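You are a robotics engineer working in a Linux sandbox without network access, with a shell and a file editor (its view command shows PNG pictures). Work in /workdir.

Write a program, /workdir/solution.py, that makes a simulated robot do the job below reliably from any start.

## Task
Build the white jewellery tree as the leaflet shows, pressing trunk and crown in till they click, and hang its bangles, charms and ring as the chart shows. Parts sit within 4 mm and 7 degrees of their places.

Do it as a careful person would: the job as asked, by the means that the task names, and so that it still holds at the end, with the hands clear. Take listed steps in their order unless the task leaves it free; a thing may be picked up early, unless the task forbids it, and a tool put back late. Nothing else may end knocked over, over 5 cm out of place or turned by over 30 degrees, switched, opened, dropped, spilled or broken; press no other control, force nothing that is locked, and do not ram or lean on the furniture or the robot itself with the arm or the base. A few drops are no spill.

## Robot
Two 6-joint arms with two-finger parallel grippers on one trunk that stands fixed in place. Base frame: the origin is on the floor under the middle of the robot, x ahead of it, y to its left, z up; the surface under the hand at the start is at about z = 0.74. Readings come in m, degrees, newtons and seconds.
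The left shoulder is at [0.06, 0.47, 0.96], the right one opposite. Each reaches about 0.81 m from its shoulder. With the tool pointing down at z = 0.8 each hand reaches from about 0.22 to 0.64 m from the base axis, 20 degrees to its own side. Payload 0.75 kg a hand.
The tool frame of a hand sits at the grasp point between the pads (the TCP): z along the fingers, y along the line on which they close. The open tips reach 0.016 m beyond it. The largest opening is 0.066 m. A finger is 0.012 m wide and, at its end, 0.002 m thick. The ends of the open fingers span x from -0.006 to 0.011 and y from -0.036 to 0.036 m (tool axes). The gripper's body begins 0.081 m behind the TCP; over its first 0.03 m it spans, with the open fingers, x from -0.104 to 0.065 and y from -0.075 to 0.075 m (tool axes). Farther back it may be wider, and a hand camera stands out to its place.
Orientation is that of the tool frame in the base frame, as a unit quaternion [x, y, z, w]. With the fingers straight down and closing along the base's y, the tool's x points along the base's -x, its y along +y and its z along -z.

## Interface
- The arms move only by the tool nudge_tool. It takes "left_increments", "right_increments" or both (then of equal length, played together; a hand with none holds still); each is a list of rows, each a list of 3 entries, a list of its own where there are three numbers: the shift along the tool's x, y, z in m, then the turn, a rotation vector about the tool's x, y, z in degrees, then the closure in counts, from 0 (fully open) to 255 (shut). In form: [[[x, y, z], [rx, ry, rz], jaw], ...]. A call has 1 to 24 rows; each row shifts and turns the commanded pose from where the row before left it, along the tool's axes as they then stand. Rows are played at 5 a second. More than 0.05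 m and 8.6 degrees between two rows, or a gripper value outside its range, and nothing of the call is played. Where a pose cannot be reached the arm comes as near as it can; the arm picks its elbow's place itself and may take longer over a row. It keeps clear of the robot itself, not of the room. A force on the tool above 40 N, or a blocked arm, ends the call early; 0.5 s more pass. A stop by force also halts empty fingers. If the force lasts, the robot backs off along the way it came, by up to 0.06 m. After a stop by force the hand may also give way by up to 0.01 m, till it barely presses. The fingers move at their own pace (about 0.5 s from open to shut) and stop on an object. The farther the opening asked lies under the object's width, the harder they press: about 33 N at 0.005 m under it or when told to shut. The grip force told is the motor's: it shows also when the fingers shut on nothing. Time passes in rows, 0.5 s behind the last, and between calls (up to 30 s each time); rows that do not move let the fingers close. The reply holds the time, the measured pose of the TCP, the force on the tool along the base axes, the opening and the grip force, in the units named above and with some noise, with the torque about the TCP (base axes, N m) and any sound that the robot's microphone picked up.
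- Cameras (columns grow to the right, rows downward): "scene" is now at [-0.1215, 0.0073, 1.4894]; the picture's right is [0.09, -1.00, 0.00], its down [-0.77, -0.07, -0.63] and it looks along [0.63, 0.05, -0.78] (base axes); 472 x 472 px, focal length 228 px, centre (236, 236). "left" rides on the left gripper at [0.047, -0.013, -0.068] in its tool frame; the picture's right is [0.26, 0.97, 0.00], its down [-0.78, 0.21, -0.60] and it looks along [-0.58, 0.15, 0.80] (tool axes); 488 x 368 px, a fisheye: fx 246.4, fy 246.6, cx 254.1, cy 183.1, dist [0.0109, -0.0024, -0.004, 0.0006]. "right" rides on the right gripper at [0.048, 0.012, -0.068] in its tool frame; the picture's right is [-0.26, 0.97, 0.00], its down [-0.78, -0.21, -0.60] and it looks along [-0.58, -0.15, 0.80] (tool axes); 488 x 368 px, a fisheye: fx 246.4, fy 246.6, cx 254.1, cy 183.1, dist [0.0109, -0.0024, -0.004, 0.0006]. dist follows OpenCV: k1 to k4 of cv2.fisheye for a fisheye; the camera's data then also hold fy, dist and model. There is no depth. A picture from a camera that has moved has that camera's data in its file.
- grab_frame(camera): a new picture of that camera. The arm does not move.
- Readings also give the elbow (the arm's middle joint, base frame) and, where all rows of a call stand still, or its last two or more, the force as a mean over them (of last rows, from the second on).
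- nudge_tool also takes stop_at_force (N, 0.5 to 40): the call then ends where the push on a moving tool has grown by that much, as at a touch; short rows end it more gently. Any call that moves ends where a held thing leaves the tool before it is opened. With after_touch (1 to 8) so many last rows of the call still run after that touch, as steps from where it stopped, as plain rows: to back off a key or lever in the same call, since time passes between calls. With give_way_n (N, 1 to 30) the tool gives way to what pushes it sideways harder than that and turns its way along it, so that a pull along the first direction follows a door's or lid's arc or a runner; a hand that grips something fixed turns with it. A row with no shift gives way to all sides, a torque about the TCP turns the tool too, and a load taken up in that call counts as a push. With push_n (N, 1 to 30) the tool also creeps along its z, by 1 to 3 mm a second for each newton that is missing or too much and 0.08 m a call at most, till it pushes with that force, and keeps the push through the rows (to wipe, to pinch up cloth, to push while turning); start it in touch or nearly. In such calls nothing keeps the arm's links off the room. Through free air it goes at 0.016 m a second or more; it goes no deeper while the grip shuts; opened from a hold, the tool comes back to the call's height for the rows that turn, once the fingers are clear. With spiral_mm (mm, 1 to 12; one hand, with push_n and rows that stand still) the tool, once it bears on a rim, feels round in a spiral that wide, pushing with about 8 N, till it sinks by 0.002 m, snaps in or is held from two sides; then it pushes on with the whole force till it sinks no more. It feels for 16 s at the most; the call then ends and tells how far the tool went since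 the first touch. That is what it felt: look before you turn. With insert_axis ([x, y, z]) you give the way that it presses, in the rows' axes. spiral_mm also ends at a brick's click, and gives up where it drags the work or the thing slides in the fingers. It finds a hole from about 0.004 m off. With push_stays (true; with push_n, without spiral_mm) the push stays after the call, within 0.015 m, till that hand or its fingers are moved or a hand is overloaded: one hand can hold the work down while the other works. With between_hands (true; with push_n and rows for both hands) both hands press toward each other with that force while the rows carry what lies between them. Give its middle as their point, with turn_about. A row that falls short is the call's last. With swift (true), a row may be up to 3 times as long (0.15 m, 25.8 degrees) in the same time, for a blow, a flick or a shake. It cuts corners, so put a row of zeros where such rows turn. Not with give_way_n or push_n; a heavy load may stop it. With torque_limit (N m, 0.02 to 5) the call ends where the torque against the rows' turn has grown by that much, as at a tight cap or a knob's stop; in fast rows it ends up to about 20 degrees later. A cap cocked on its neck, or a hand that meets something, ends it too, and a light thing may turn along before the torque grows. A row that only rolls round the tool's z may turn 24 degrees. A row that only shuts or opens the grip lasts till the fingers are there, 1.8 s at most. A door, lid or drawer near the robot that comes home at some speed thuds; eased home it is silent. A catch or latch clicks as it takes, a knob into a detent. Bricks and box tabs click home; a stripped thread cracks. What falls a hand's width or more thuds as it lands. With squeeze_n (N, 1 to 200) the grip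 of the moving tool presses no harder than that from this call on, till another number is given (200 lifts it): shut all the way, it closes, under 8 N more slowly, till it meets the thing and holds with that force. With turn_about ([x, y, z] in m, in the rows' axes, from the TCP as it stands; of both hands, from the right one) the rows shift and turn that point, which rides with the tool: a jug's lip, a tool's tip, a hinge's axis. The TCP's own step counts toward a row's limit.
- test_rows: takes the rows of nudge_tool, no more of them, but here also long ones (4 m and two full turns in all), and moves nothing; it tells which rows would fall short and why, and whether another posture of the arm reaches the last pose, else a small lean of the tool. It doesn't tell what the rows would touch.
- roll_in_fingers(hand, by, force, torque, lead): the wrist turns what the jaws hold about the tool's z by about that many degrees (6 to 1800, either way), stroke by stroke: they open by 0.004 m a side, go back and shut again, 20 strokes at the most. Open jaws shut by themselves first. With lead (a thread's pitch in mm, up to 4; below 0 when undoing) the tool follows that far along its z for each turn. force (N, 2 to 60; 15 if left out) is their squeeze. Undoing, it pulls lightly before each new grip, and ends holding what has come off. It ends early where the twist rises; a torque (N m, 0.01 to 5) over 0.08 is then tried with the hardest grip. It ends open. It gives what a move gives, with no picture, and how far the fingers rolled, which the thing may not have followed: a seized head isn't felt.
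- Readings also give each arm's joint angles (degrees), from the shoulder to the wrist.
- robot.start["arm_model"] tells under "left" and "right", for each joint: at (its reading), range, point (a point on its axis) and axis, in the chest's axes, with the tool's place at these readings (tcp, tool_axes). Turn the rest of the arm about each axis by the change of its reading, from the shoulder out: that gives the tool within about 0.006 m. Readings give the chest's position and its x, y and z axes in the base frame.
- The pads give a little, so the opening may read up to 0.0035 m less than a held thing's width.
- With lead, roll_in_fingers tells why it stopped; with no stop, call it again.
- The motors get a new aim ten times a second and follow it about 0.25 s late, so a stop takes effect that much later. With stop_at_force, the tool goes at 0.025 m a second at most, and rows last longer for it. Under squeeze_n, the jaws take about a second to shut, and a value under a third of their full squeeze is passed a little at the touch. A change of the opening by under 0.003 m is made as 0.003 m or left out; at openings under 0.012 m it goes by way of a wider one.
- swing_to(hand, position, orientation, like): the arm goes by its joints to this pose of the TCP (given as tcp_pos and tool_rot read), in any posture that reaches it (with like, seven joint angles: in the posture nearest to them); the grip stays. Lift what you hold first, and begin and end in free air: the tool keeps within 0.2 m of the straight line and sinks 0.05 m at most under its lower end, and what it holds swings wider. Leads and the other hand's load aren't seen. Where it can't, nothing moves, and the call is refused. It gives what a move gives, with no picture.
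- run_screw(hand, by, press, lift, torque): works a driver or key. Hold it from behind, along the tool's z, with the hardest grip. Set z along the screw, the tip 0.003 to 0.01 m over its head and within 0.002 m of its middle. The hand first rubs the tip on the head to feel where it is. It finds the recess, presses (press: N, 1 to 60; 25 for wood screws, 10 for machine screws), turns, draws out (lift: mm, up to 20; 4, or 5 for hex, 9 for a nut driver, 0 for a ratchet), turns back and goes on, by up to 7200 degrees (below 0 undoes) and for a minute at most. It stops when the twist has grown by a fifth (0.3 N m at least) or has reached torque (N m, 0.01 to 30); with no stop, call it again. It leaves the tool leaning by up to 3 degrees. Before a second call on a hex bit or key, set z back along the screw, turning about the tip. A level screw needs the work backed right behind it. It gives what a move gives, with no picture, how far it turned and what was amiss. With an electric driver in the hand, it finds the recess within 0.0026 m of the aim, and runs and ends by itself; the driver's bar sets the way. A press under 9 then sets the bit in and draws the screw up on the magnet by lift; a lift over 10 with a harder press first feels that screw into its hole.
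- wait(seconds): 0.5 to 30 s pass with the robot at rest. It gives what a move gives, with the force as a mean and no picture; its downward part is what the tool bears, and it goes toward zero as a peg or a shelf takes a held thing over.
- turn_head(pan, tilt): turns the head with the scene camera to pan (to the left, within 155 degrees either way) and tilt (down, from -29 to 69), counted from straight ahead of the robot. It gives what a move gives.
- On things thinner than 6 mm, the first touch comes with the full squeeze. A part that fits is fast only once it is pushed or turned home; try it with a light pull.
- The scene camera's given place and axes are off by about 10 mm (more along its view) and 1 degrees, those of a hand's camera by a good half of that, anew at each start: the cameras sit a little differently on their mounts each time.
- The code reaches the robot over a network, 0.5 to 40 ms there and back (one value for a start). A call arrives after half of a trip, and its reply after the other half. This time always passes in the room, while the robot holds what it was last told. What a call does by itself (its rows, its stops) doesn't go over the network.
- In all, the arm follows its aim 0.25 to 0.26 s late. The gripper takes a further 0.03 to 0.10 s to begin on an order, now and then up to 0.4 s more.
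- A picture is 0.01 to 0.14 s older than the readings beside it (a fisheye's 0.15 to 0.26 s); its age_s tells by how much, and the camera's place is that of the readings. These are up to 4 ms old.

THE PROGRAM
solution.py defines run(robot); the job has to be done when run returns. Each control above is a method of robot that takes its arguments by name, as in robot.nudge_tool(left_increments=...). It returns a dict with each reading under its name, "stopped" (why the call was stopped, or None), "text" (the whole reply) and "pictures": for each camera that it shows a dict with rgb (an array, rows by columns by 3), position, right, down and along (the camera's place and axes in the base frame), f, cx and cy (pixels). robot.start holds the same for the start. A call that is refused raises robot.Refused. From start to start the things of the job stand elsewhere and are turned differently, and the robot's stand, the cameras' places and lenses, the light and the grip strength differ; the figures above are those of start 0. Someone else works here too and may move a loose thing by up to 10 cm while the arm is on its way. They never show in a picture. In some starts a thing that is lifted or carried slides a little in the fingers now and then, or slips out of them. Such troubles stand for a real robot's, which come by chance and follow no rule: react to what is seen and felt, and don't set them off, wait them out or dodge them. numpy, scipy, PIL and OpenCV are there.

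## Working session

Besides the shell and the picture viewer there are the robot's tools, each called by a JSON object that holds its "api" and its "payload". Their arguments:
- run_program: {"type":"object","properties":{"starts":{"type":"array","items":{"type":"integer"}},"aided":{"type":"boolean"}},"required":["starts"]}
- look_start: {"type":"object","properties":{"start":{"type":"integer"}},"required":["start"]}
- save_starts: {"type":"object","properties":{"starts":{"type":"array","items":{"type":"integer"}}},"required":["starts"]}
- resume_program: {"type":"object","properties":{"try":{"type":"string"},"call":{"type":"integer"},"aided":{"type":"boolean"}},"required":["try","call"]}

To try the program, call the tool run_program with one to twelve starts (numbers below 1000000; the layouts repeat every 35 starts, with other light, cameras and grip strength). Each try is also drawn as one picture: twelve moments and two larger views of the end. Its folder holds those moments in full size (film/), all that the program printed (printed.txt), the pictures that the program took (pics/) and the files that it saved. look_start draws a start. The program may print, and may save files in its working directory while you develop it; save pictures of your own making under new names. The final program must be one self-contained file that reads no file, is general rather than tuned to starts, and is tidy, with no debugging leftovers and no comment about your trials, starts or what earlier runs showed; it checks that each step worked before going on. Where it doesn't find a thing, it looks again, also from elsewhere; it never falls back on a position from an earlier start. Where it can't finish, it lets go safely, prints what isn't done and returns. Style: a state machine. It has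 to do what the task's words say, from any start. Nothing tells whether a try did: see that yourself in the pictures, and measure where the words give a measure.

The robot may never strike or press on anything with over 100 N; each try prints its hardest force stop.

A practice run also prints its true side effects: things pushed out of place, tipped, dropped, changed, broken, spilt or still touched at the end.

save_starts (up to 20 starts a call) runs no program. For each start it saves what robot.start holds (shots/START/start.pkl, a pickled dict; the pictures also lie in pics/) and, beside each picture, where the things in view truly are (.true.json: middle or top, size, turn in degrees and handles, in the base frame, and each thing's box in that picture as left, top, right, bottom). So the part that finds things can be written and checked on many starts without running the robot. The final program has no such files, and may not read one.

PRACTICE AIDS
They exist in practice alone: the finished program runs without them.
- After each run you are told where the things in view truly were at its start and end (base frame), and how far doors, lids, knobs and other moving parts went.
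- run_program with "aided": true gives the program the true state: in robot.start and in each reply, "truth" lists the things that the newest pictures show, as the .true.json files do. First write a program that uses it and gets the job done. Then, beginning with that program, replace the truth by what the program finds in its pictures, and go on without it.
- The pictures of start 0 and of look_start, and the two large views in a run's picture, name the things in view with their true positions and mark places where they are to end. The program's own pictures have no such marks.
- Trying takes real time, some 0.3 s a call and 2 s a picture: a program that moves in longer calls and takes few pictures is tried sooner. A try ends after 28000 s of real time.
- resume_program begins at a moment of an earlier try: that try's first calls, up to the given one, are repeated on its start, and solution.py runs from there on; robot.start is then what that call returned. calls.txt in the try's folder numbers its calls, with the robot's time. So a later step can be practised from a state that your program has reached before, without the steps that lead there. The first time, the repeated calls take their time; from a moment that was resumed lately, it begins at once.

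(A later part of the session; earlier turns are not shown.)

View /workdir/tmp/o2.png

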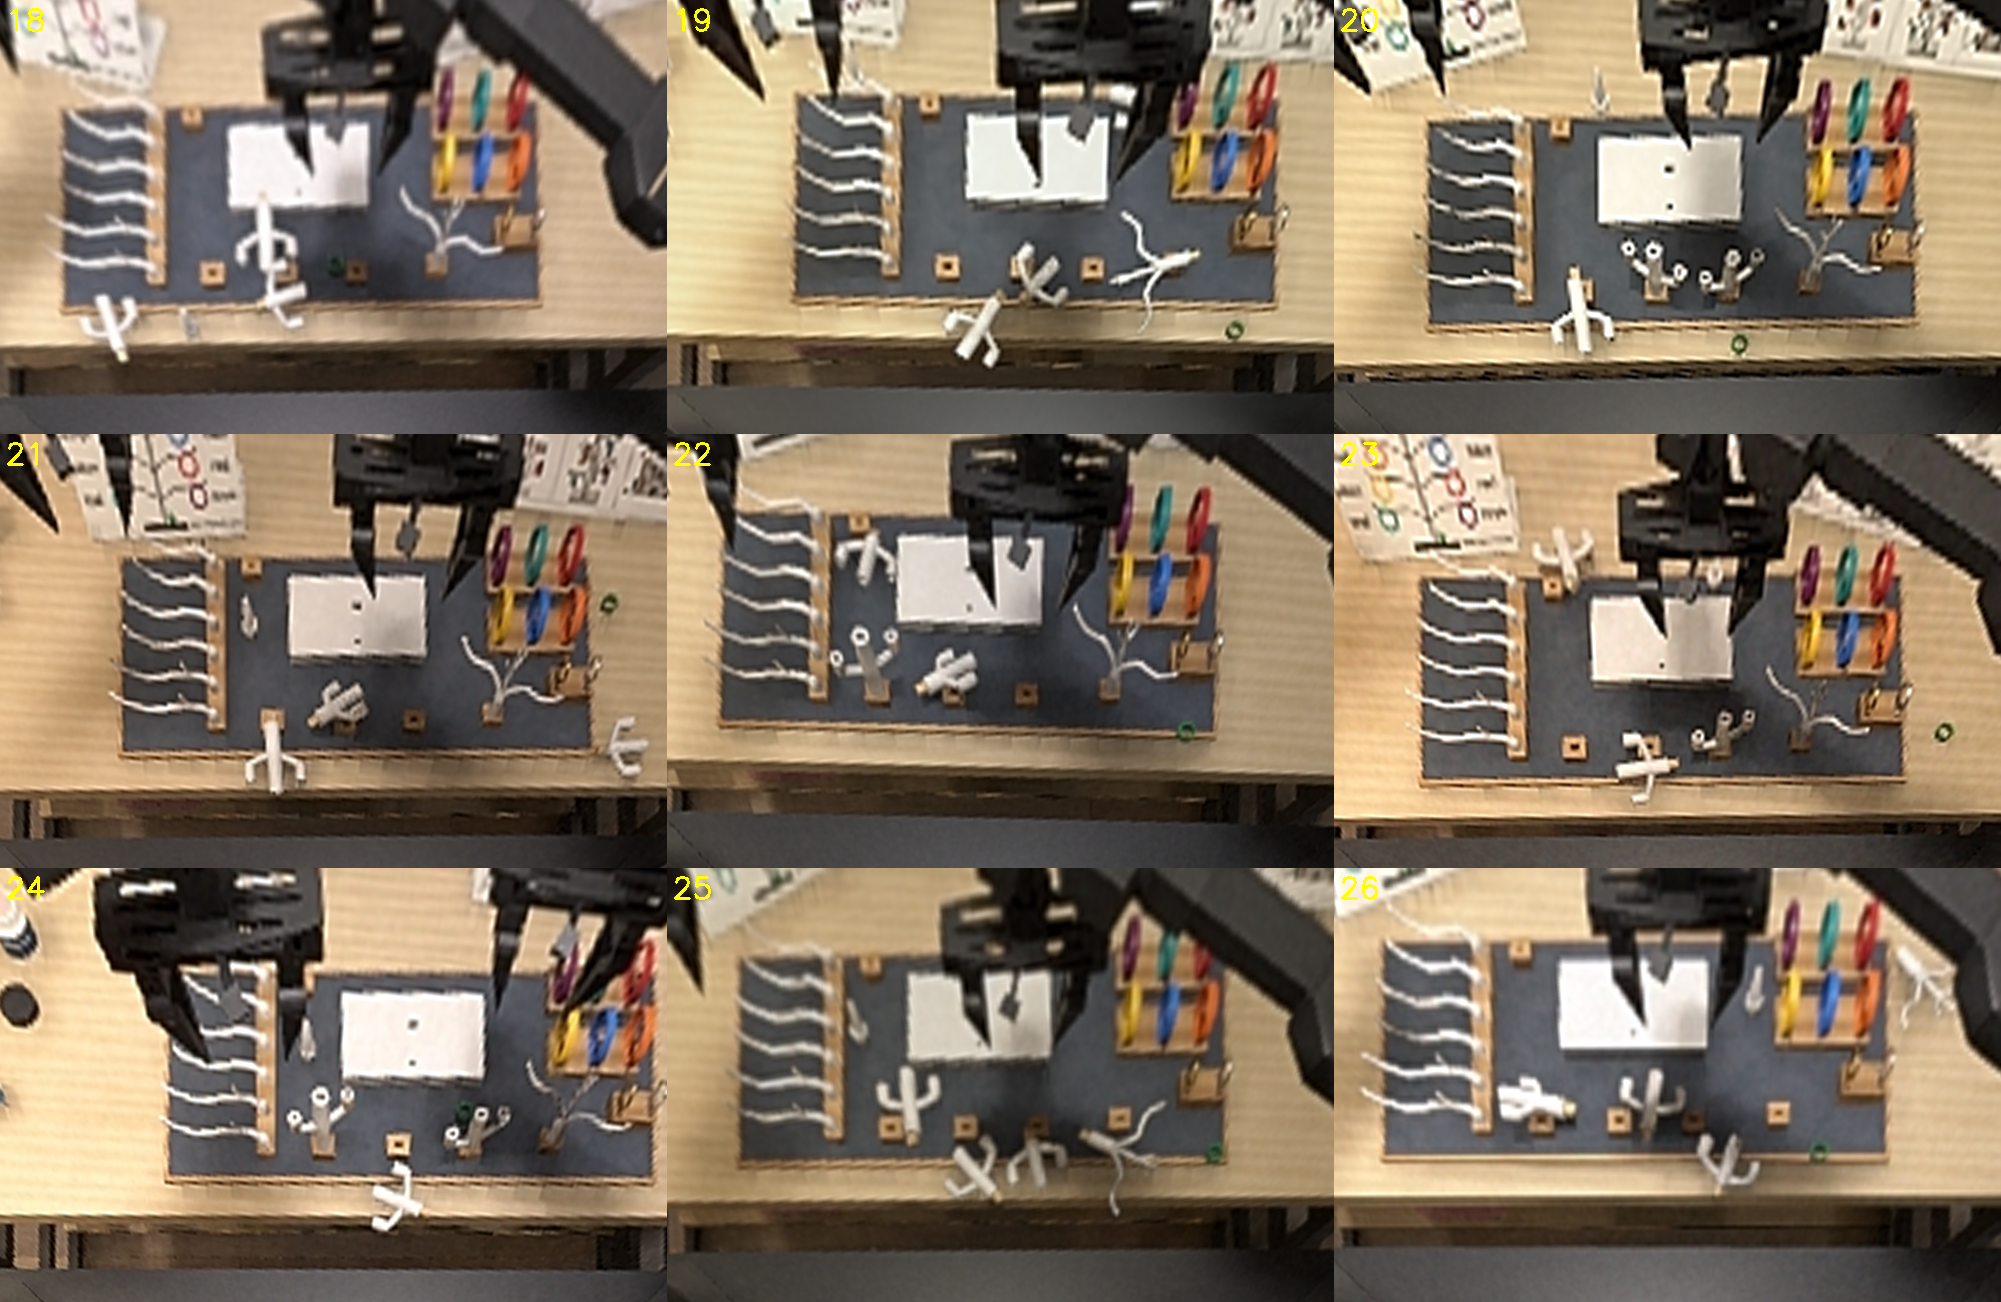

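View /workdir/tmp/o3.png

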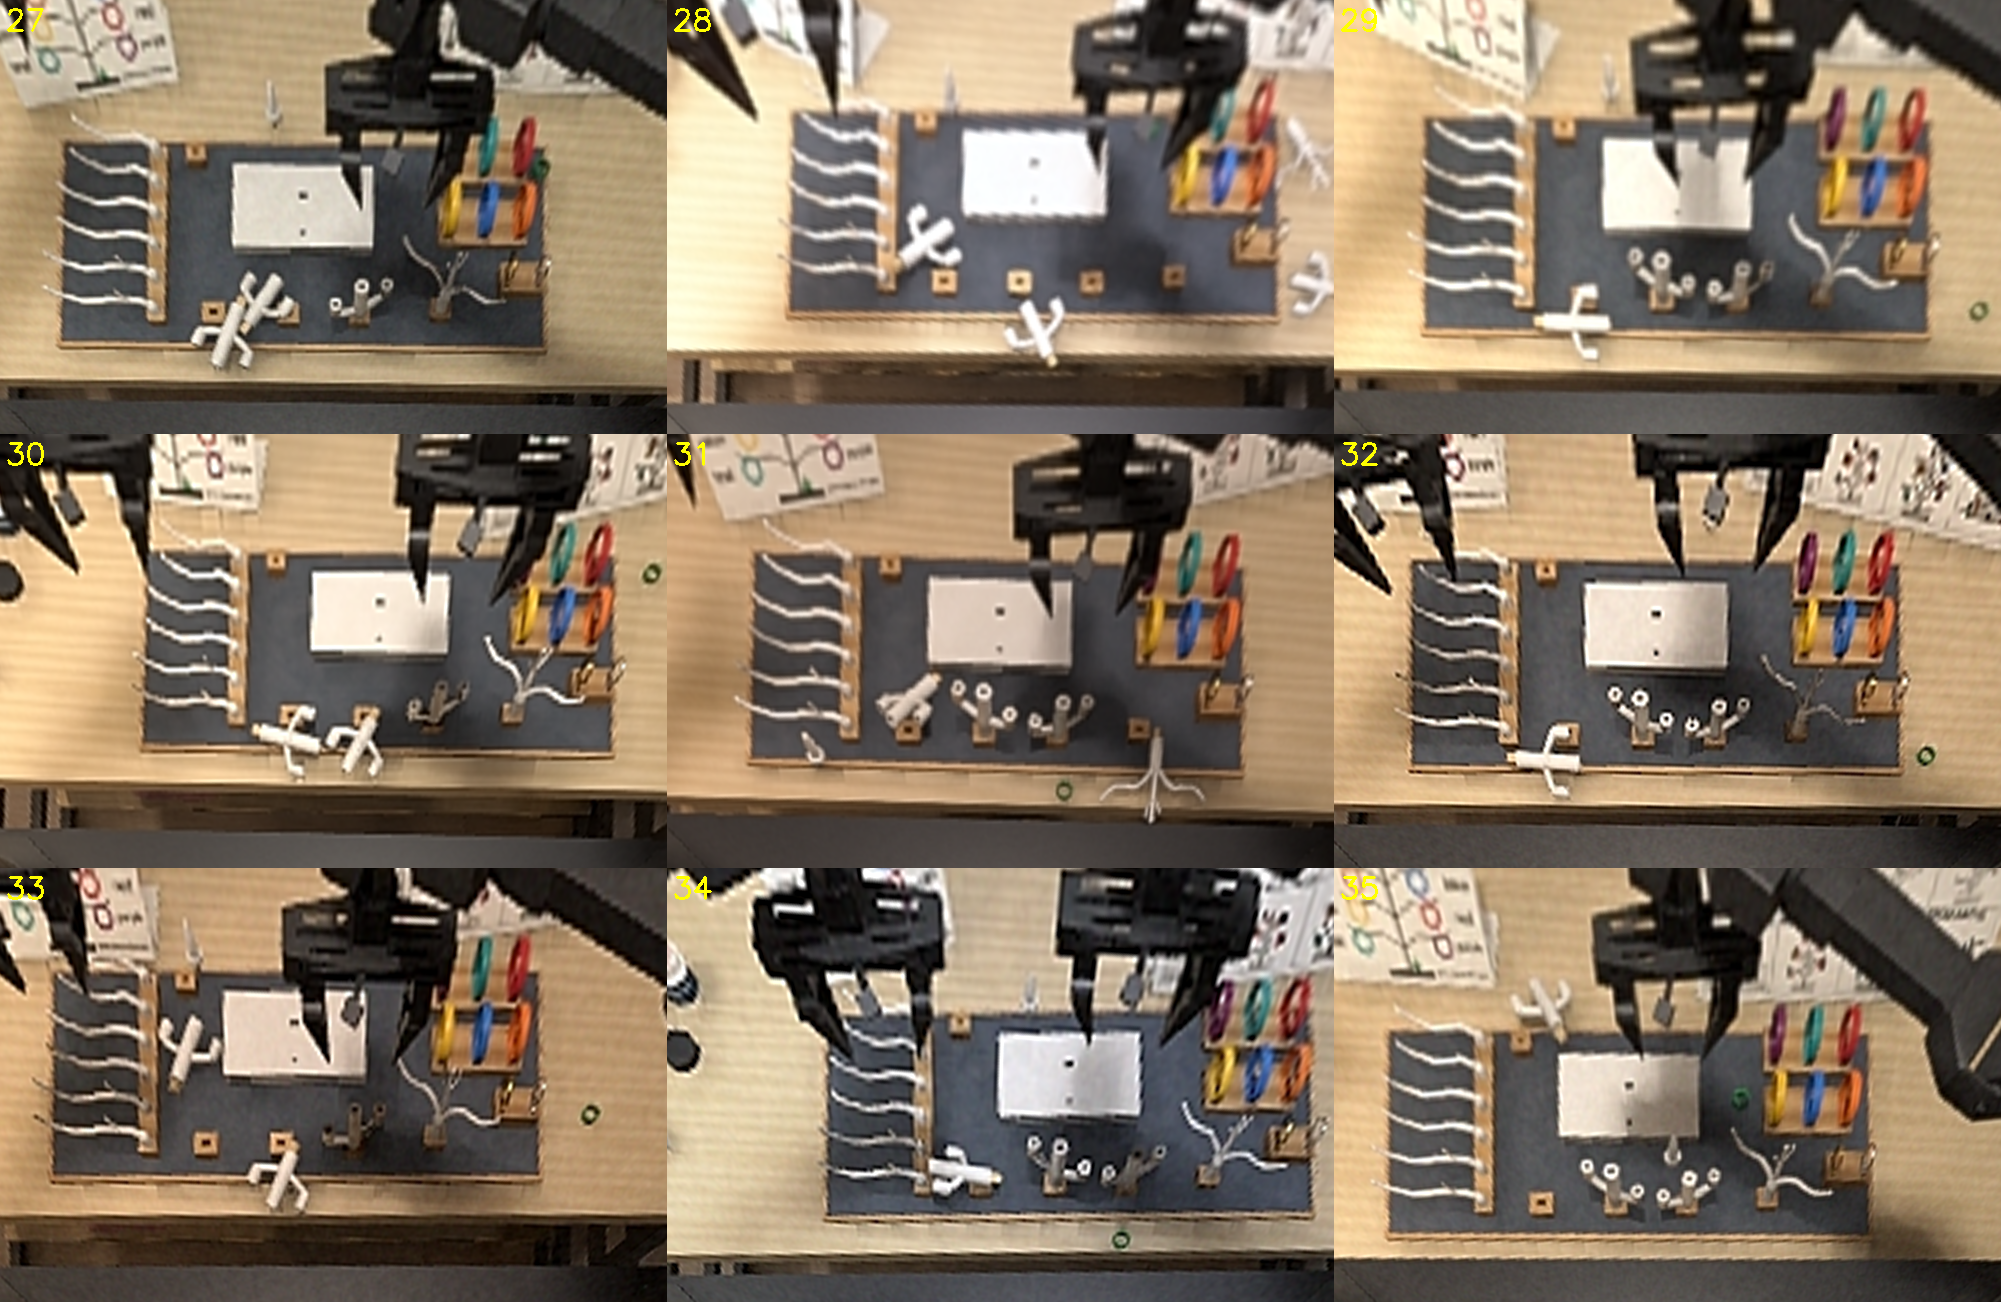

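```bash
cd /workdir; mkdir -p src exp; cat > src/kin.py <<'E'
import math
import numpy as np
import cv2
from scipy.spatial.transform import Rotation

# ---------------------------------------------------------------- geometry

EX, EY, EZ = np.eye(3)
rad, deg = np.radians, np.degrees
norm = np.linalg.norm


def unit(v):
    v = np.asarray(v, float)
    return v / (norm(v, axis=-1, keepdims=True) + 1e-12)


def rot(v):
    """Rotation matrix of a rotation vector."""
    return cv2.Rodrigues(np.asarray(v, float).reshape(3, 1))[0]


def rotvec(R):
    w = 0.5 * np.array([R[2, 1] - R[1, 2], R[0, 2] - R[2, 0], R[1, 0] - R[0, 1]])
    s, c = norm(w), 0.5 * (R[0, 0] + R[1, 1] + R[2, 2] - 1)
    if c < -0.99:
        return Rotation.from_matrix(R[:3, :3]).as_rotvec()
    return w * (math.atan2(s, c) / s if s > 1e-12 else 1.0)


def pose(p=(0, 0, 0), R=None):
    T = np.eye(4)
    T[:3, 3] = p
    if R is not None:
        T[:3, :3] = R
    return T


def inv(T):
    return pose(-T[:3, :3].T @ T[:3, 3], T[:3, :3].T)


def apply(T, points):
    return np.asarray(points, float) @ T[:3, :3].T + T[:3, 3]


def shifted(T, d):
    return pose(T[:3, 3] + d, T[:3, :3])


def yawed(p, degrees):
    return pose(p, rot(EZ * rad(degrees)))


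def frame(z, x_hint):
    """Axes with the given z, and x as near to the hint as can be."""
    z = unit(z)
    y = unit(np.cross(z, x_hint))
    return np.column_stack([np.cross(y, z), y, z])


def gap(A, B):
    """Distance (m) and angle (degrees) between two poses."""
    return norm(A[:3, 3] - B[:3, 3]), deg(norm(rotvec(A[:3, :3].T @ B[:3, :3])))


def blend(A, B, s):
    return pose(A[:3, 3] + s * (B[:3, 3] - A[:3, 3]),
                A[:3, :3] @ rot(s * rotvec(A[:3, :3].T @ B[:3, :3])))


# -------------------------------------------------------------- kinematics

HANDS = ("left", "right")
SIDE = {"left": -1.0, "right": 1.0}
SHOULDER = {"left": np.array([0.06, 0.47, 0.96]), "right": np.array([0.06, -0.47, 0.96])}
UPPER, UPPER_LEAN = math.hypot(0.06, 0.3), math.atan2(0.06, 0.3)
FOREARM, HAND_LENGTH = 0.3, 0.1998
JOINT_LOW = rad([-175, -104, 2, -175, -105, -175])
JOINT_HIGH = rad([175, 70, 178, 175, 126, 175])


def axis_turns(axis, a):
    c, s = np.cos(a), np.sin(a)
    i, j = (axis + 1) % 3, (axis + 2) % 3
    R = np.zeros(np.shape(a) + (3, 3))
    R[..., axis, axis] = 1
    R[..., i, i] = R[..., j, j] = c
    R[..., j, i], R[..., i, j] = s, -s
    return R


def chain(hand, q):
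    """Elbow, wrist, forearm axes and tool pose for one or many sets of joint angles."""
    q, s = np.asarray(q, float), SIDE[hand]
    upper = axis_turns(2, s * q[..., 0]) @ axis_turns(1, q[..., 1])
    elbow = SHOULDER[hand] + upper @ np.array([0.06, 0, 0.3])
    fore = upper @ axis_turns(1, q[..., 2]) @ axis_turns(2, s * q[..., 3])
    wrist = elbow + FOREARM * fore[..., 2]
    R = fore @ axis_turns(1, q[..., 4]) @ axis_turns(2, s * q[..., 5])
    T = np.zeros(q.shape[:-1] + (4, 4))
    T[..., :3, :3], T[..., :3, 3], T[..., 3, 3] = R, wrist + HAND_LENGTH * R[..., 2], 1
    return elbow, wrist, fore, T


def forward(hand, q):
    return chain(hand, q)[3]


def postures(hand, T, margin=rad(3)):
    """The elbow-up joint solutions (none to two) of a tool pose."""
    s = SIDE[hand]
    w = T[:3, 3] - HAND_LENGTH * T[:3, 2] - SHOULDER[hand]
    r, d = math.hypot(w[0], w[1]), norm(w)
    c = (d * d - UPPER ** 2 - FOREARM ** 2) / (2 * UPPER * FOREARM)
    if abs(c) > 0.985:
        return []
    bend = math.acos(c)
    lean = math.atan2(r, w[2]) - math.atan2(FOREARM * math.sin(bend), UPPER + FOREARM * c)
    head = [s * math.atan2(w[1], w[0]), lean - UPPER_LEAN, bend + UPPER_LEAN]
    M = (axis_turns(2, s * head[0]) @ axis_turns(1, head[1] + head[2])).T @ T[:3, :3]
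    pitch = math.acos(min(1.0, max(-1.0, M[2, 2])))
    found = []
    for k in (1, -1):
        q = np.array(head + [s * math.atan2(k * M[1, 2], k * M[0, 2]), k * pitch,
                             s * math.atan2(k * M[2, 1], -k * M[2, 0])])
        if np.all(q > JOINT_LOW + margin) and np.all(q < JOINT_HIGH - margin):
            found.append(q)
    return found
E
cat > exp/basic.py <<'E'

import pickle,time,os
CAMPOS={'left':np.array([0.047,-0.013,-0.068]),'right':np.array([0.048,0.012,-0.068])}
class X:
    def __init__(s,robot):
        s.r=robot; s.log=[]; s.last=robot.start; s.rec('start',{},robot.start)
        s.cmd={h:s.T(h) for h in HANDS}; s.jaw={h:0 for h in HANDS}
    def rec(s,name,args,rep):
        s.log.append(dict(name=name,args=args,rep=rep,cmd={h:v.copy() for h,v in getattr(s,'cmd',{}).items()},wall=time.time()))
    def call(s,name,**a):
        rep=getattr(s.r,name)(**a)
        if 'left_tcp_pos' in rep: s.last=rep
        rep=dict(rep)
        if name!='grab_frame':
            rep['npics']=list(rep.get('pictures',{}).keys()); rep['pictures']={}
        else: rep['pictures']={k:dict(v) for k,v in rep['pictures'].items()}
        s.rec(name,a,rep); return rep
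    def T(s,h): return pose(s.last[h+'_tcp_pos'],Rotation.from_quat(s.last[h+'_tool_rot']).as_matrix())
    def q(s,h): return rad(np.array(s.last[h+'_joint angles'])[[0,1,3,4,5,6]])
    def rows(s,h,Ts,step=0.04,ang=7.5):
        out=[];A=s.cmd[h]
        for B in Ts:
            d,a=gap(A,B); n=max(1,int(np.ceil(max(d/step,a/ang))));P=A
            for i in range(1,n+1):
                Q=blend(A,B,i/n);D=inv(P)@Q
                out.append([D[:3,3].tolist(),deg(rotvec(D)).tolist(),s.jaw[h]]);P=Q
            A=B
        s.cmd[h]=A.copy();return out
    def line(s,h,Ts,step=0.04,ang=7.5,still=0,**k):
        R=s.rows(h,Ts,step,ang)+[[[0,0,0],[0,0,0],s.jaw[h]]]*still
        for i in range(0,len(R),24):
            rep=s.call('nudge_tool',**{h+'_increments':R[i:i+24]},**k)
            if rep['stopped']: print('STOP',rep['stopped']);break
        return rep
    def joint(s,h,T,q1=None,**k):
        q0=s.q(h)
        c=postures(h,s.cmd[h],-0.1)
        if c: q0=min(c,key=lambda q:norm(q-s.q(h)))
        if q1 is None:
            c=postures(h,T)
            if not c: print('no ik',T[:3,3]);return None
            q1=min(c,key=lambda q:norm(q-q0))
        n=int(np.ceil(np.abs(q1-q0).max()/rad(4)))+1
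        return s.line(h,[forward(h,q0+(q1-q0)*i/n) for i in range(1,n+1)],step=0.049,ang=8.5,**k)
    def pic(s,c): return s.call('grab_frame',camera=c)
    def save(s,n='log.pkl'): pickle.dump(s.log,open(n,'wb'))
    def err(s,h):
        T=s.T(h);return np.round((T[:3,3]-s.cmd[h][:3,3])*1e3,1),np.round(deg(rotvec(T[:3,:3]@s.cmd[h][:3,:3].T)),2)
def camT(h):
    s=SIDE[h]; z=unit([-0.58,-0.15*s,0.80]); R=frame(z,[-0.26*s,0.97,0]); return pose(CAMPOS[h],R)
def lookpose(h,eye,at,q0,prefer=None):
    best=None
    for a in range(0,360,10):
        z=unit(np.array(at)-eye); R=frame(z,[0.1,1,0.05])@rot(EZ*rad(a))
        T=pose(eye,R)@inv(camT(h))
        for q in postures(h,T,rad(8)):
            c=norm(q-q0)
            if best is None or c<best[0]: best=(c,T,q)
    return best
E
cat > exp/e1.py <<'E'
def run(robot):
    x=X(robot)
    print(os.getcwd(),os.cpu_count())
    try:
        t=time.time()
        for i in range(3):
            r=x.line('right',[x.cmd['right']]); print(x.err('right'),r['clock'],r['npics'],time.time()-t)
        print(r['text']); print({k:v for k,v in r.items() if k not in('text','truth')})
        for d in ([0.001,0,0],[0.001,0,0],[0.002,0,0],[0.005,0,0],[0.02,0,0],[-0.002,0,0],[-0.005,0,0],[-0.02,0,0],[0,0,0.002],[0,0,0.02],[0,0,-0.005],[0,0,-0.02],[0,0.02,0],[0,-0.02,0]):
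            r=x.line('right',[shifted(x.cmd['right'],d)]); print(d,x.err('right'),r['right_contact_force'],r['clock'],round(time.time()-t,1))
        r=x.pic('right');print(r['text'],time.time()-t)
        for eye,at in [((0.5,-0.27,0.98),(0.68,-0.27,0.84)),((0.55,-0.15,0.98),(0.69,-0.15,0.89)),((0.55,-0.27,0.98),(0.69,-0.27,0.89)),((0.55,-0.37,0.98),(0.69,-0.37,0.89)),((0.535,-0.37,0.92),(0.66,-0.37,0.81)),((0.535,-0.27,0.92),(0.66,-0.27,0.81)),((0.535,-0.15,0.92),(0.66,-0.15,0.81))]:
            b=lookpose('right',np.array(eye),at,rad([30,30,60,0,60,0]))
            if b is None: print('none');continue
            r=x.joint('right',b[1],b[2],still=2); print(np.round(deg(b[2])),np.round(deg(x.q('right')-b[2]),1),x.err('right'),r['right_contact_force'],r['clock'],round(time.time()-t,1)); x.pic('right')
        for eye,at in [((0.5,0.33,0.94),(0.68,0.33,0.81)),((0.54,0.33,0.92),(0.68,0.33,0.81))]:
            b=lookpose('left',np.array(eye),at,rad([30,30,60,0,60,0]))
            r=x.joint('left',b[1],b[2],still=2); print(np.round(deg(b[2])),x.err('left')); x.pic('left')
        x.pic('scene')
    finally: x.save()
E
cat > mk.sh <<'E'
#!/bin/bash
cat src/kin.py exp/basic.py exp/$1.py > solution.py
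E
chmod +x mk.sh; ./mk.sh e1; python3 -c "
from solution import *
for s in (0,1,5):
  d=pickle.load(open(f'shots/{s}/start.pkl','rb'))
  for h in HANDS:
    q=rad(np.array(d['arm_model'][h]['at'])[[0,1,3,4,5,6]]);T=pose(d[h+'_tcp_pos'],Rotation.from_quat(d[h+'_tool_rot']).as_matrix())
    p=d['pictures'][h];C=pose(p['position'],np.column_stack([p['right'],p['down'],p['along']]))
    print(gap(forward(h,q),T),[np.round(deg(a-q),2) for a in postures(h,T)],d['chest position'],p['f'],p['cx'],p['cy'],p['dist']);print(np.round(inv(T)@C,4)[:3])
"
```

```text
(np.float64(0.0005616029272110061), np.float64(0.0969604945976509)) [array([ 0.02, -0.13,  0.14, -0.08, -0.05,  0.07])] [0.0001, 0.0001, 0.9598] 246.4 254.1 183.1 [ 0.0109 -0.0024 -0.004   0.0006]
[[ 2.572e-01 -7.751e-01 -5.772e-01  4.780e-02]
 [ 9.663e-01  2.069e-01  1.528e-01 -1.250e-02]
 [ 9.000e-04 -5.970e-01  8.022e-01 -6.720e-02]]
(np.float64(0.00044829668180194394), np.float64(0.06520981674315608)) [array([ 0.01, -0.07,  0.04, -0.04,  0.01,  0.05])] [0.0001, 0.0001, 0.9598] 246.4 254.1 183.1 [ 0.0109 -0.0024 -0.004   0.0006]
[[-2.552e-01 -7.751e-01 -5.780e-01  4.770e-02]
 [ 9.669e-01 -2.049e-01 -1.520e-01  1.290e-02]
 [-5.000e-04 -5.976e-01  8.018e-01 -6.770e-02]]
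(np.float64(0.00043538278098818363), np.float64(0.12309327725495023)) [array([ 0.05, -0.07,  0.06, -0.08,  0.02,  0.14])] [0.0002, -0.0002, 0.9601] 246.4 254.1 183.1 [ 0.0109 -0.0024 -0.004   0.0006]
[[ 0.2543 -0.7765 -0.5765  0.0475]
 [ 0.9671  0.2047  0.1509 -0.0124]
 [ 0.001  -0.596   0.803  -0.067 ]]
(np.float64(0.0005581833080572925), np.float64(0.16632733234539473)) [array([ 0.02, -0.23,  0.3 , -0.08, -0.22, -0.  ])] [0.0002, -0.0002, 0.9601] 246.4 254.1 183.1 [ 0.0109 -0.0024 -0.004   0.0006]
[[-0.2584 -0.7766 -0.5744  0.0474]
 [ 0.966  -0.2065 -0.1553  0.013 ]
 [ 0.002  -0.595   0.8038 -0.0676]]
(np.float64(0.000598780430651068), np.float64(0.14271984615806635)) [array([ 0.04, -0.09,  0.17, -0.11, -0.09,  0.12])] [0.0002, 0.0001, 0.9602] 246.4 254.1 183.1 [ 0.0109 -0.0024 -0.004   0.0006]
[[ 0.2536 -0.7764 -0.5769  0.0475]
 [ 0.9673  0.205   0.1493 -0.0128]
 [ 0.0023 -0.596   0.8029 -0.0676]]
(np.float64(0.0004834069450736328), np.float64(0.06075356125565778)) [array([-0.01, -0.08,  0.08,  0.04,  0.01,  0.03])] [0.0002, 0.0001, 0.9602] 246.4 254.1 183.1 [ 0.0109 -0.0024 -0.004   0.0006]
[[-2.579e-01 -7.744e-01 -5.776e-01  4.770e-02]
 [ 9.662e-01 -2.063e-01 -1.549e-01  1.230e-02]
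 [ 8.000e-04 -5.981e-01  8.014e-01 -6.770e-02]]
```

{"api": "run_program", "payload": {"starts": [0], "aided": true}}

```text
start 0: the program ran to its end; ended at 34 s after 37 calls; force stops 0; side effects: none; picture: runs/004_start0/film.png
truly, at the start (base frame, m): long bough middle [0.291, 0.331, 0.789], turned 90.0 degrees; purple resin bangle middle [0.525, -0.165, 0.783], turned 0.0 degrees; long bough middle [0.338, 0.331, 0.789], turned 90.0 degrees; teal resin bangle middle [0.525, -0.217, 0.783], turned 0.0 degrees; medium bough middle [0.385, 0.322, 0.789], turned 90.0 degrees; red resin bangle middle [0.525, -0.269, 0.783], turned 0.0 degrees; medium bough middle [0.432, 0.322, 0.789], turned 90.0 degrees; yellow resin bangle middle [0.433, -0.165, 0.783], turned 0.0 degrees; short bough middle [0.478, 0.313, 0.79], turned 90.0 degrees; blue resin bangle middle [0.433, -0.217, 0.783], turned 0.0 degrees; short bough middle [0.525, 0.313, 0.79], turned 90.0 degrees; orange resin bangle middle [0.433, -0.269, 0.783], turned 0.0 degrees; heart hoop charm middle [0.343, -0.25, 0.781], turned 0.0 degrees; square hoop charm middle [0.343, -0.295, 0.781], turned 0.0 degrees; ring spur middle [0.356, -0.014, 0.781], turned 59.0 degrees; green resin ring middle [0.453, -0.118, 0.756], turned 67.0 degrees
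truly, at the end (base frame, m): long bough middle [0.291, 0.331, 0.789], turned 90.0 degrees; purple resin bangle middle [0.525, -0.165, 0.783], turned 0.0 degrees; long bough middle [0.338, 0.331, 0.789], turned 90.0 degrees; teal resin bangle middle [0.525, -0.217, 0.783], turned 0.0 degrees; medium bough middle [0.385, 0.322, 0.789], turned 90.0 degrees; red resin bangle middle [0.525, -0.269, 0.783], turned 0.0 degrees; medium bough middle [0.432, 0.322, 0.789], turned 90.0 degrees; yellow resin bangle middle [0.433, -0.165, 0.783], turned 0.0 degrees; short bough middle [0.478, 0.313, 0.79], turned 90.0 degrees; blue resin bangle middle [0.433, -0.217, 0.783], turned 0.0 degrees; short bough middle [0.525, 0.313, 0.79], turned 90.0 degrees; orange resin bangle middle [0.433, -0.269, 0.783], turned 0.0 degrees; heart hoop charm middle [0.343, -0.25, 0.781], turned 0.0 degrees; square hoop charm middle [0.343, -0.295, 0.781], turned 0.0 degrees; ring spur middle [0.356, -0.014, 0.781], turned 59.0 degrees; long trunk piece middle [0.581, 0.17, 0.759], turned 119.0 degrees
0.001, 0, 0] (array([-2.1, -0.3, -0.1]), array([0., 0., 0.])) [-5.7, -8.6, -3.9] 4.2 2.4
[0.002, 0, 0] (array([-2.6,  0.2,  1.8]), array([ 0.23, -0.11,  0.11])) [-7.2, -10.0, -4.2] 5.0 2.8
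[0.005, 0, 0] (array([-2.7, -0.5,  4.5]), array([ 0.46, -0.34,  0.11])) [-8.8, -11.1, -5.1] 5.7 3.3
[0.02, 0, 0] (array([-2.2, -0.8,  5. ]), array([ 0.46, -0.34,  0.  ])) [-9.1, -11.1, -4.6] 6.5 3.9
[-0.002, 0, 0] (array([ 0.3, -0.7,  5.5]), array([ 0.46, -0.34,  0.  ])) [-5.5, -7.7, -2.4] 7.2 4.3
[-0.005, 0, 0] (array([ 1.7, -0.2,  0.5]), array([0.  , 0.  , 0.11])) [5.4, 6.7, 3.8] 8.0 4.7
[-0.02, 0, 0] (array([  2.5,   0.9, -11.8]), array([-1.26,  0.8 ,  0.11])) [9.7, 13.5, 2.6] 8.7 5.2
[0, 0, 0.002] (array([  2. ,   0.7, -14.2]), array([-1.26,  0.8 ,  0.11])) [5.7, 9.3, 0.0] 9.5 5.6
[0, 0, 0.02] (array([  1.5,   0.4, -12.3]), array([-1.03,  0.69,  0.11])) [-1.4, -3.5, -4.3] 10.2 6.0
[0, 0, -0.005] (array([ 1.9,  1.2, -7.6]), array([-0.8 ,  0.57,  0.11])) [9.0, 11.6, 4.3] 11.0 6.4
[0, 0, -0.02] (array([  1.6,   1.2, -11. ]), array([-1.15,  0.8 ,  0.11])) [9.1, 12.3, 3.0] 11.7 7.0
[0, 0.02, 0] (array([-0.3, -2.5,  3.4]), array([ 0.34, -0.34,  0.12])) [-8.2, -12.6, -5.2] 12.4 7.4
[0, -0.02, 0] (array([ -2.5,   2.7, -12.5]), array([-1.26,  0.8 ,  0.  ])) [8.8, 13.1, 3.2] 13.2 7.8
taken 8.462719202041626
[ 25.  31.  72. -10.  65.  10.] [ 0.   0.6  0.2  1.2 -0.4 -0.2] (array([-1.9,  2.9, -6.6]), array([ 0.81,  0.86, -0.12])) [8.4, 4.5, 1.6] 16.8 10.4
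[29. 45. 48.  2. 60. 31.] [-0.2 -0.9  0.9  0.5  0.2 -0.3] (array([-3. , -2.1,  3.6]), array([0.36, 0.32, 0.07])) [-13.5, -7.7, -0.9] 19.2 12.2
[21. 37. 61. -5. 62. 12.] [ 0.   2.1 -0.3  1.   0.  -0.1] (array([ -1.6,   3.3, -19.6]), array([ 0.33,  1.89, -0.16])) [14.3, 6.5, -0.2] 21.4 13.9
[13. 32. 70. -9. 59. -2.] [-0.1  2.1 -0.3  1.2  0.3 -0.3] (array([ -1.7,   1.7, -18.9]), array([ 0.56,  2.29, -0.26])) [14.0, 3.1, -0.9] 23.4 15.4
[12. 37. 74. -6. 58. -3.] [ 0.  -0.6  0.1  1.  -0.1 -0.1] (array([-0.2,  3.6,  5.7]), array([ 1.05, -0.46, -0.1 ])) [1.9, 1.1, 3.3] 25.0 16.8
[21. 41. 65. -1. 61. 11.] [-0.1 -0.8  1.   0.6 -0.5 -0.5] (array([-2.7,  1.1,  2.4]), array([ 0.64, -0.15,  0.25])) [-12.9, -4.9, -0.6] 26.9 18.3
[29. 49. 53.  7. 58. 31.] [-0.1  0.1 -0.8  0.4  1.1 -0.1] (array([-0.3, -0.4,  3.2]), array([ 0.02,  0.41, -0.01])) [-13.1, -7.2, 1.0] 29.1 20.1
[ 19.  28.  84. -11.  52.   6.] (array([-3.8, -1. , -0.7]), array([-0.33,  0.58,  0.15]))
[17. 38. 71. -9. 58.  2.] (array([-1.7, -2.2,  0.9]), array([-0.52,  0.06, -0.28]))
```

```bash
cd /workdir; ls runs/004_start0 runs/004_start0/pics; head -c 3500 runs/004_start0/printed.txt; head -c 600 runs/004_start0/calls.txt
cat > tmp/undist.py <<'E'
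import sys,pickle,numpy as np,cv2
def und(p,f=600,W=1000,H=860,flip=True):
    K=np.array([[p['f'],0,p['cx']],[0,p['fy'],p['cy']],[0,0,1]]);s=-1 if flip else 1
    m=cv2.fisheye.initUndistortRectifyMap(K,np.array(p['dist']),np.eye(3),np.array([[s*f,0,W/2],[0,s*f,H/2],[0,0,1.]]),(W,H),cv2.CV_32F)
    return cv2.remap(p['rgb'][...,::-1].copy(),m[0],m[1],cv2.INTER_LANCZOS4)
if __name__=='__main__':
    L=pickle.load(open(sys.argv[1]+'/log.pkl','rb'))
    P=[list(e['rep']['pictures'].values())[0] for e in L if e['name']=='grab_frame']
    ims=[und(P[int(i)]) for i in sys.argv[2:]]
    while len(ims)%2: ims.append(ims[0]*0)
    cv2.imwrite('tmp/a.png',np.vstack([np.hstack(ims[i:i+2]) for i in range(0,len(ims),2)]))
E
python3 tmp/undist.py runs/004_start0 0 1 2 8
```

```text
runs/004_start0:
calls.txt
film
film.png
log.pkl
pics
printed.txt
solution.py

runs/004_start0/pics:
000_left.json
000_left.png
000_right.json
000_right.png
000_scene.json
000_scene.png
020_right.json
020_right.png
023_right.json
023_right.png
025_right.json
025_right.png
027_right.json
027_right.png
030_right.json
030_right.png
032_right.json
032_right.png
034_right.json
034_right.png
037_right.json
037_right.png
039_left.json
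039_left.png
041_left.json
041_left.png
042_scene.json
042_scene.png
/workdir/runs/004_start0 2
(array([-0.1, -0.2, -0.1]), array([0., 0., 0.])) 1.3 [] 0.6983683109283447
(array([-0.1, -0.2, -0.2]), array([0., 0., 0.])) 2.0 [] 1.1243658065795898
(array([-0.1, -0.3, -0.3]), array([0., 0., 0.])) 2.8 [] 1.5450308322906494
clock: 2.8
left_tcp_pos: [0.362, 0.2977, 1.0066]
left_tool_rot: [0.0, 1.0, 0.003, -0.003]
left_contact_force: [-0.4, -0.6, -0.9]
left_mean force: [0.19, 0.58, -0.17]
left_ft_torque: [-0.04, 0.04, -0.02]
left_opening: 0.066
left_grip_force: 0.0
left_joint angles: [29.8, -1.0, 0.0, 101.5, -0.1, 80.0, 29.7]
left_elbow: [0.1069, 0.4431, 1.2609]
right_tcp_pos: [0.3485, -0.0618, 1.0034]
right_tool_rot: [-0.001, 1.0, -0.006, -0.004]
right_contact_force: [2.4, 2.9, 1.9]
right_mean force: [2.36, 2.93, 1.71]
right_ft_torque: [-0.04, 0.06, 0.0]
right_opening: 0.066
right_grip_force: 0.1
right_joint angles: [54.8, 30.4, 0.0, 56.8, 0.0, 93.7, 54.6]
right_elbow: [0.177, -0.3039, 1.189]
right joints allow a turn about the tool's z of: [120.0, -230.0]
chest position: [0.0001, 0.0001, 0.9598]
chest axes: [[1.0, 0.0, 0.0], [0.0, 1.0, 0.0], [0.0, 0.0, 1.0]]
head pan, tilt: [4.9, 50.8]
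{'stopped': None, 'clock': 2.8, 'left_tcp_pos': [0.362, 0.2977, 1.0066], 'left_tool_rot': [0.0, 1.0, 0.003, -0.003], 'left_contact_force': [-0.4, -0.6, -0.9], 'left_mean force': [0.19, 0.58, -0.17], 'left_ft_torque': [-0.04, 0.04, -0.02], 'left_opening': 0.066, 'left_grip_force': 0.0, 'left_joint angles': [29.8, -1.0, 0.0, 101.5, -0.1, 80.0, 29.7], 'left_elbow': [0.1069, 0.4431, 1.2609], 'right_tcp_pos': [0.3485, -0.0618, 1.0034], 'right_tool_rot': [-0.001, 1.0, -0.006, -0.004], 'right_contact_force': [2.4, 2.9, 1.9], 'right_mean force': [2.36, 2.93, 1.71], 'right_ft_torque': [-0.04, 0.06, 0.0], 'right_opening': 0.066, 'right_grip_force': 0.1, 'right_joint angles': [54.8, 30.4, 0.0, 56.8, 0.0, 93.7, 54.6], 'right_elbow': [0.177, -0.3039, 1.189], "right joints allow a turn about the tool's z of": [120.0, -230.0], 'chest position': [0.0001, 0.0001, 0.9598], 'chest axes': [[1.0, 0.0, 0.0], [0.0, 1.0, 0.0], [0.0, 0.0, 1.0]], 'head pan, tilt': [4.9, 50.8], 'pictures': {}, 'npics': []}
[0.001, 0, 0] (array([-1.1, -0.3, -0.3]), array([0., 0., 0.])) [-2.9, -3.5, -1.6] 3.5 2.0
[0.001, 0, 0] (array([-2.1, -0.3, -0.1]), array([0., 0., 0.])) [-5.7, -8.6, -3.9] 4.2 2.4
[0.002, 0, 0] (array([-2.6,  0.2,  1.8]), array([ 0.23, -0.11,  0.11])) [-7.2, -10.0, -4.2] 5.0 2.8
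[0.005, 0, 0] (array([-2.7, -0.5,  4.5]), array([ 0.46, -0.34,  0.11])) [-8.8, -11.1, -5.1] 5.7 3.3
[0.02, 0, 0] (array([-2.2, -0.8,  5. ]), array([ 0.46, -0.34,  0.  ])) [-9.1, -11.1, -4.6] 6.5 3.9
[-0.002, 0, 0] (array([ 0.3, -0.7,  5.5]), array([ 0.46, -0.34,  0.  ])) [-5.5, -7.7, -2.4] 7.2 4.3
[-0.005, 0, 0] (array([ 1.7, -0.2,  0.5]), array([0.  , 0.  , 0.11])) [5.4, 6.7, 3.8] 8.0 4.7
[-0.02, 0, 0] (array([  2.5,   0.9, -11.8]), array([-1.26,  0.8 ,  0.11])) [9.7, 13.5, 2.6] 8.7 5.2
[0, 0, 0.002] (array([  2. ,   0.7, -14.2]), array([-1.26,  0.8 ,  0.11])) [5.7, 9.3, 0.0] 9.5 5.6
[0, 0, 0.02] (array([  1.5,   0.4, -12.3]), array([-1.03,  0.69,  0.11])) [-1.4, -3.5, -4.3] 10.2 6.0
[0, 0, -0.005] (array([ 1.9,  1.2, -7.6]), array([-0.8 ,  0.57,  0.11])) [9.0, 11.6, 4.3] 11.0 6.4
[0, 0, -0.02] (array([  1.6,   1.2, -11. ]), array([-1.15,  0.8 ,  0.11])) [9.1, 12.3, 3.0] 11.7 7.0
[0, 0.02, 0] (array([-0.3, -2.5,  3.4]), array([ 0.34, -0.34,  0.12])) [-8.2, -12.6, -5.2] 12.4 7.4
[0, -0.02, 0] (array([ -2.5,   2.7, -12.5]), array([-1.26,  0.8 ,  0.  ])) [8.8, 13.1, 3.2] 13.2 7.81 1.3 s nudge_tool
2 2.0 s nudge_tool
3 2.8 s nudge_tool
4 3.5 s nudge_tool
5 4.2 s nudge_tool
6 5.0 s nudge_tool
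7 5.7 s nudge_tool
8 6.5 s nudge_tool
9 7.2 s nudge_tool
10 8.0 s nudge_tool
11 8.7 s nudge_tool
12 9.5 s nudge_tool
13 10.2 s nudge_tool
14 11.0 s nudge_tool
15 11.7 s nudge_tool
16 12.4 s nudge_tool
17 13.2 s nudge_tool
18 13.2 s grab_frame
19 16.8 s nudge_tool
20 16.8 s grab_frame
21 19.2 s nudge_tool
22 19.2 s grab_frame
23 21.4 s nudge_tool
24 21.4 s grab_frame
25 23.4 s nudge_tool
26 23.4 s grab_frame
27 25.0 s nudge_tool
28 25.0 s grab_frame
29 26.9 s nudge_tool
30 27.0 s gr
```

View /workdir/tmp/a.png

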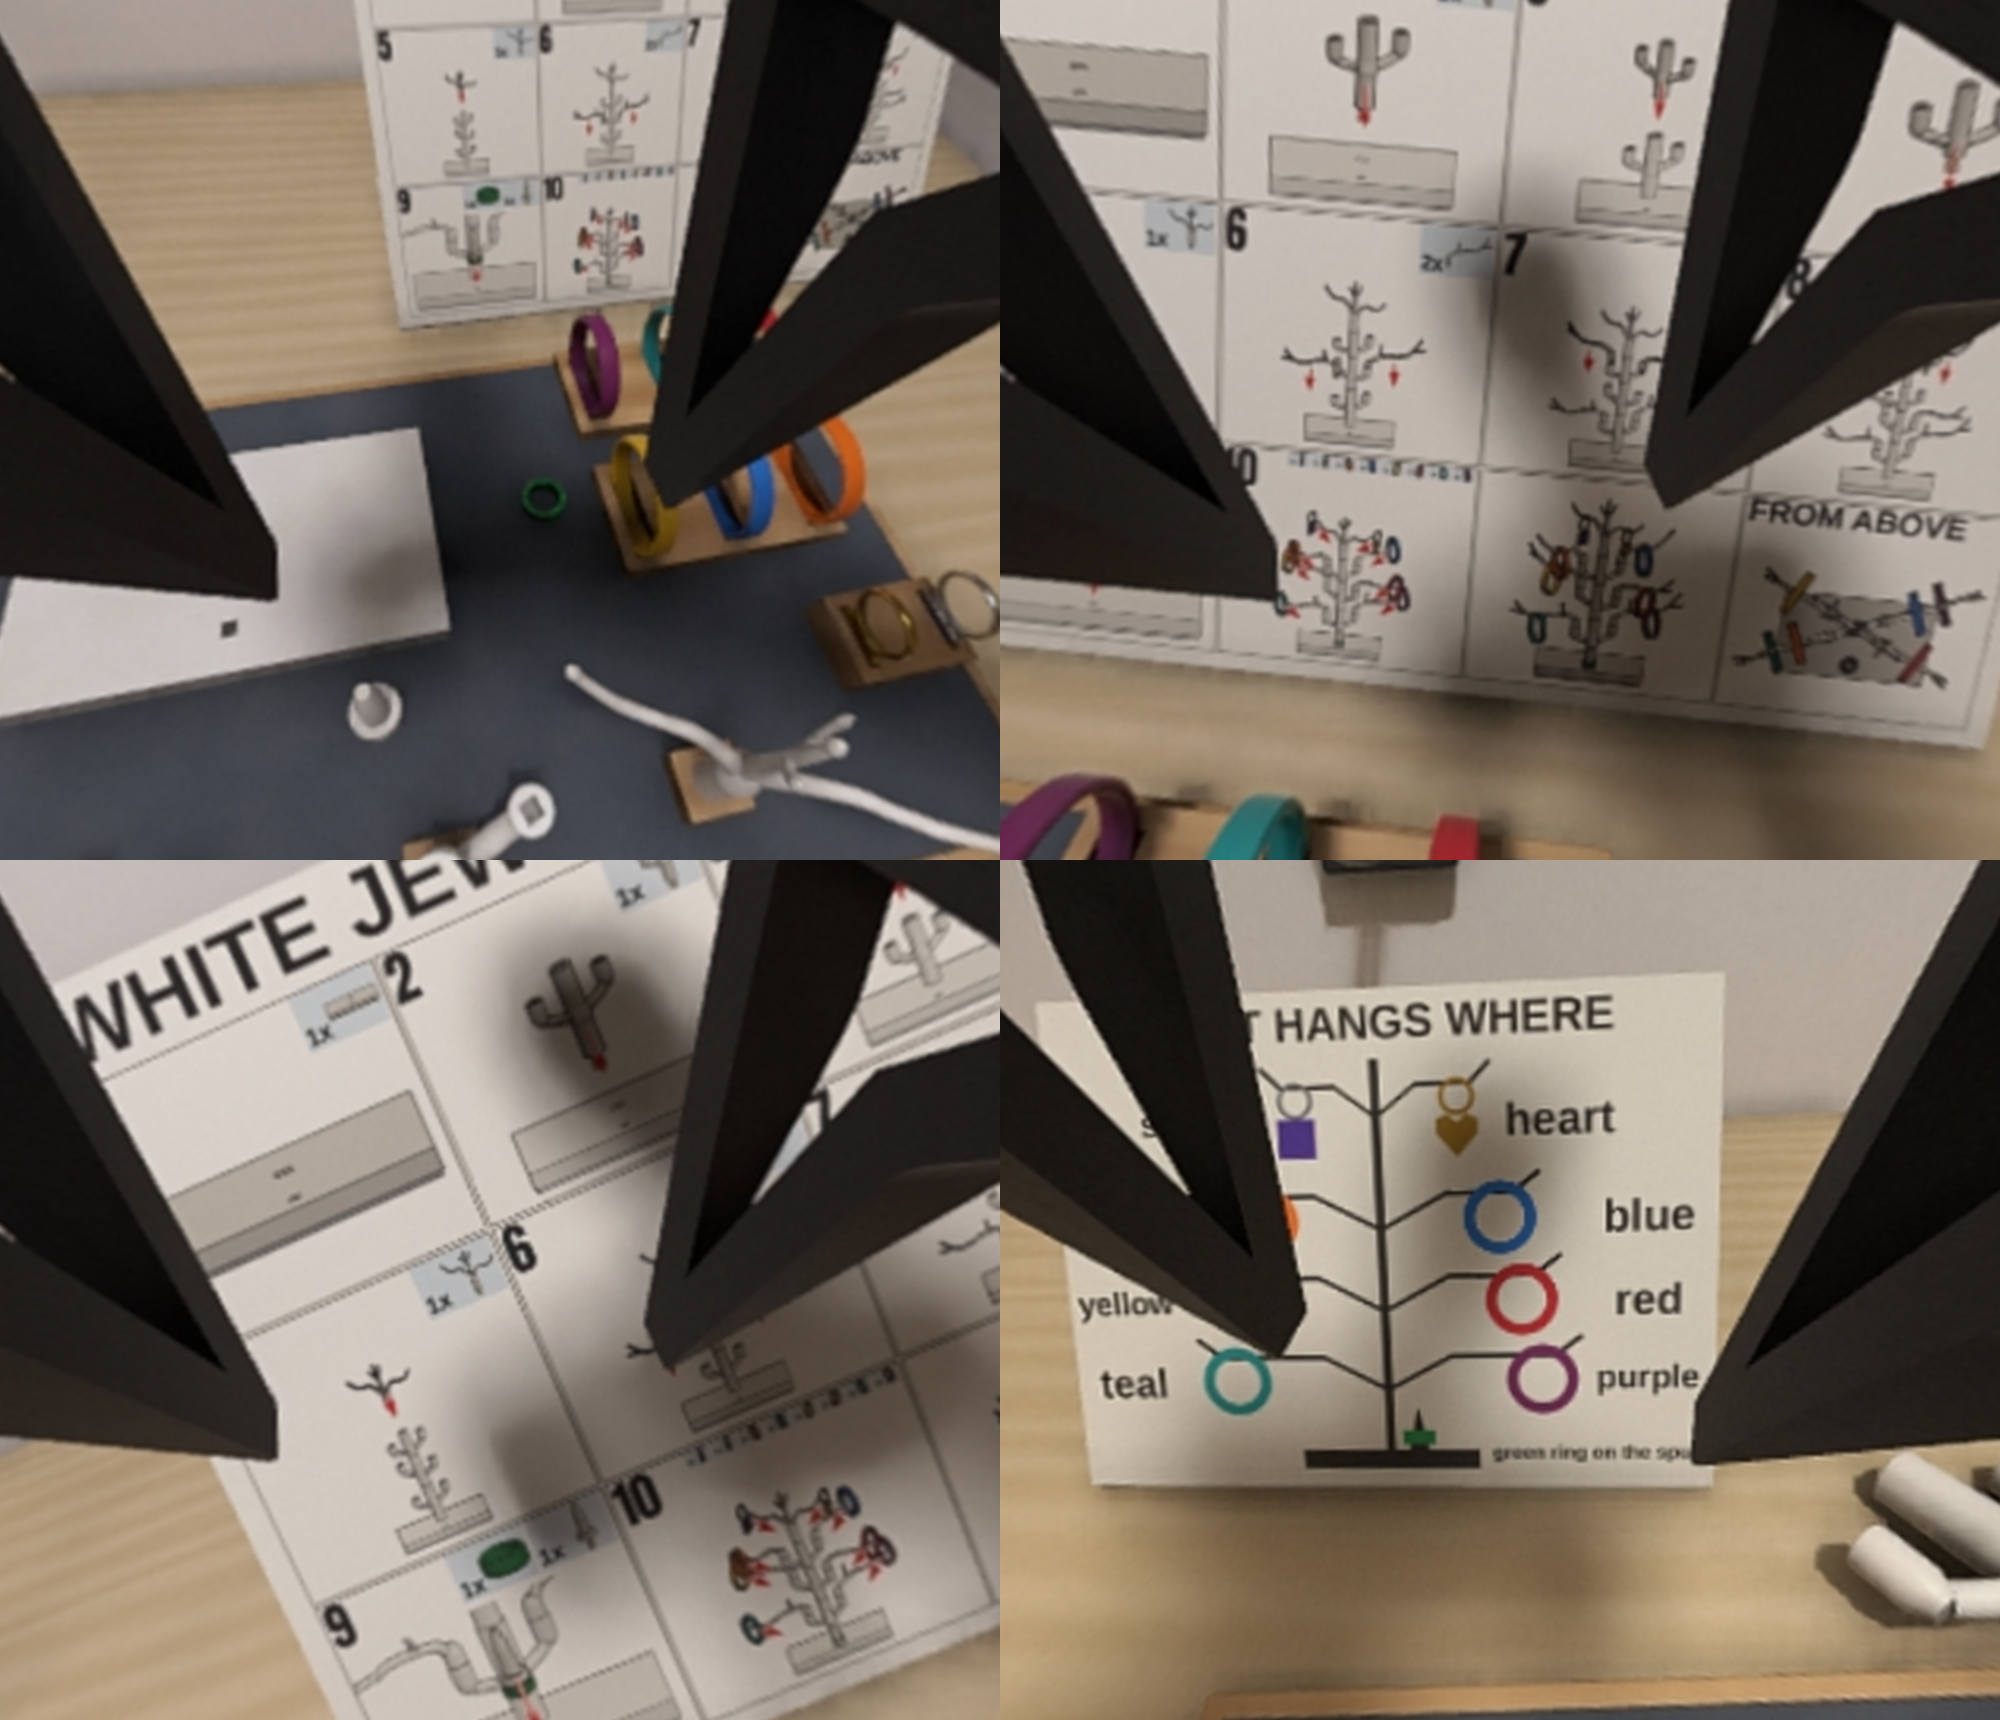

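```bash
cd /workdir; python3 tmp/undist.py runs/004_start0 3 4 5 6
```

```text
(no output)
```

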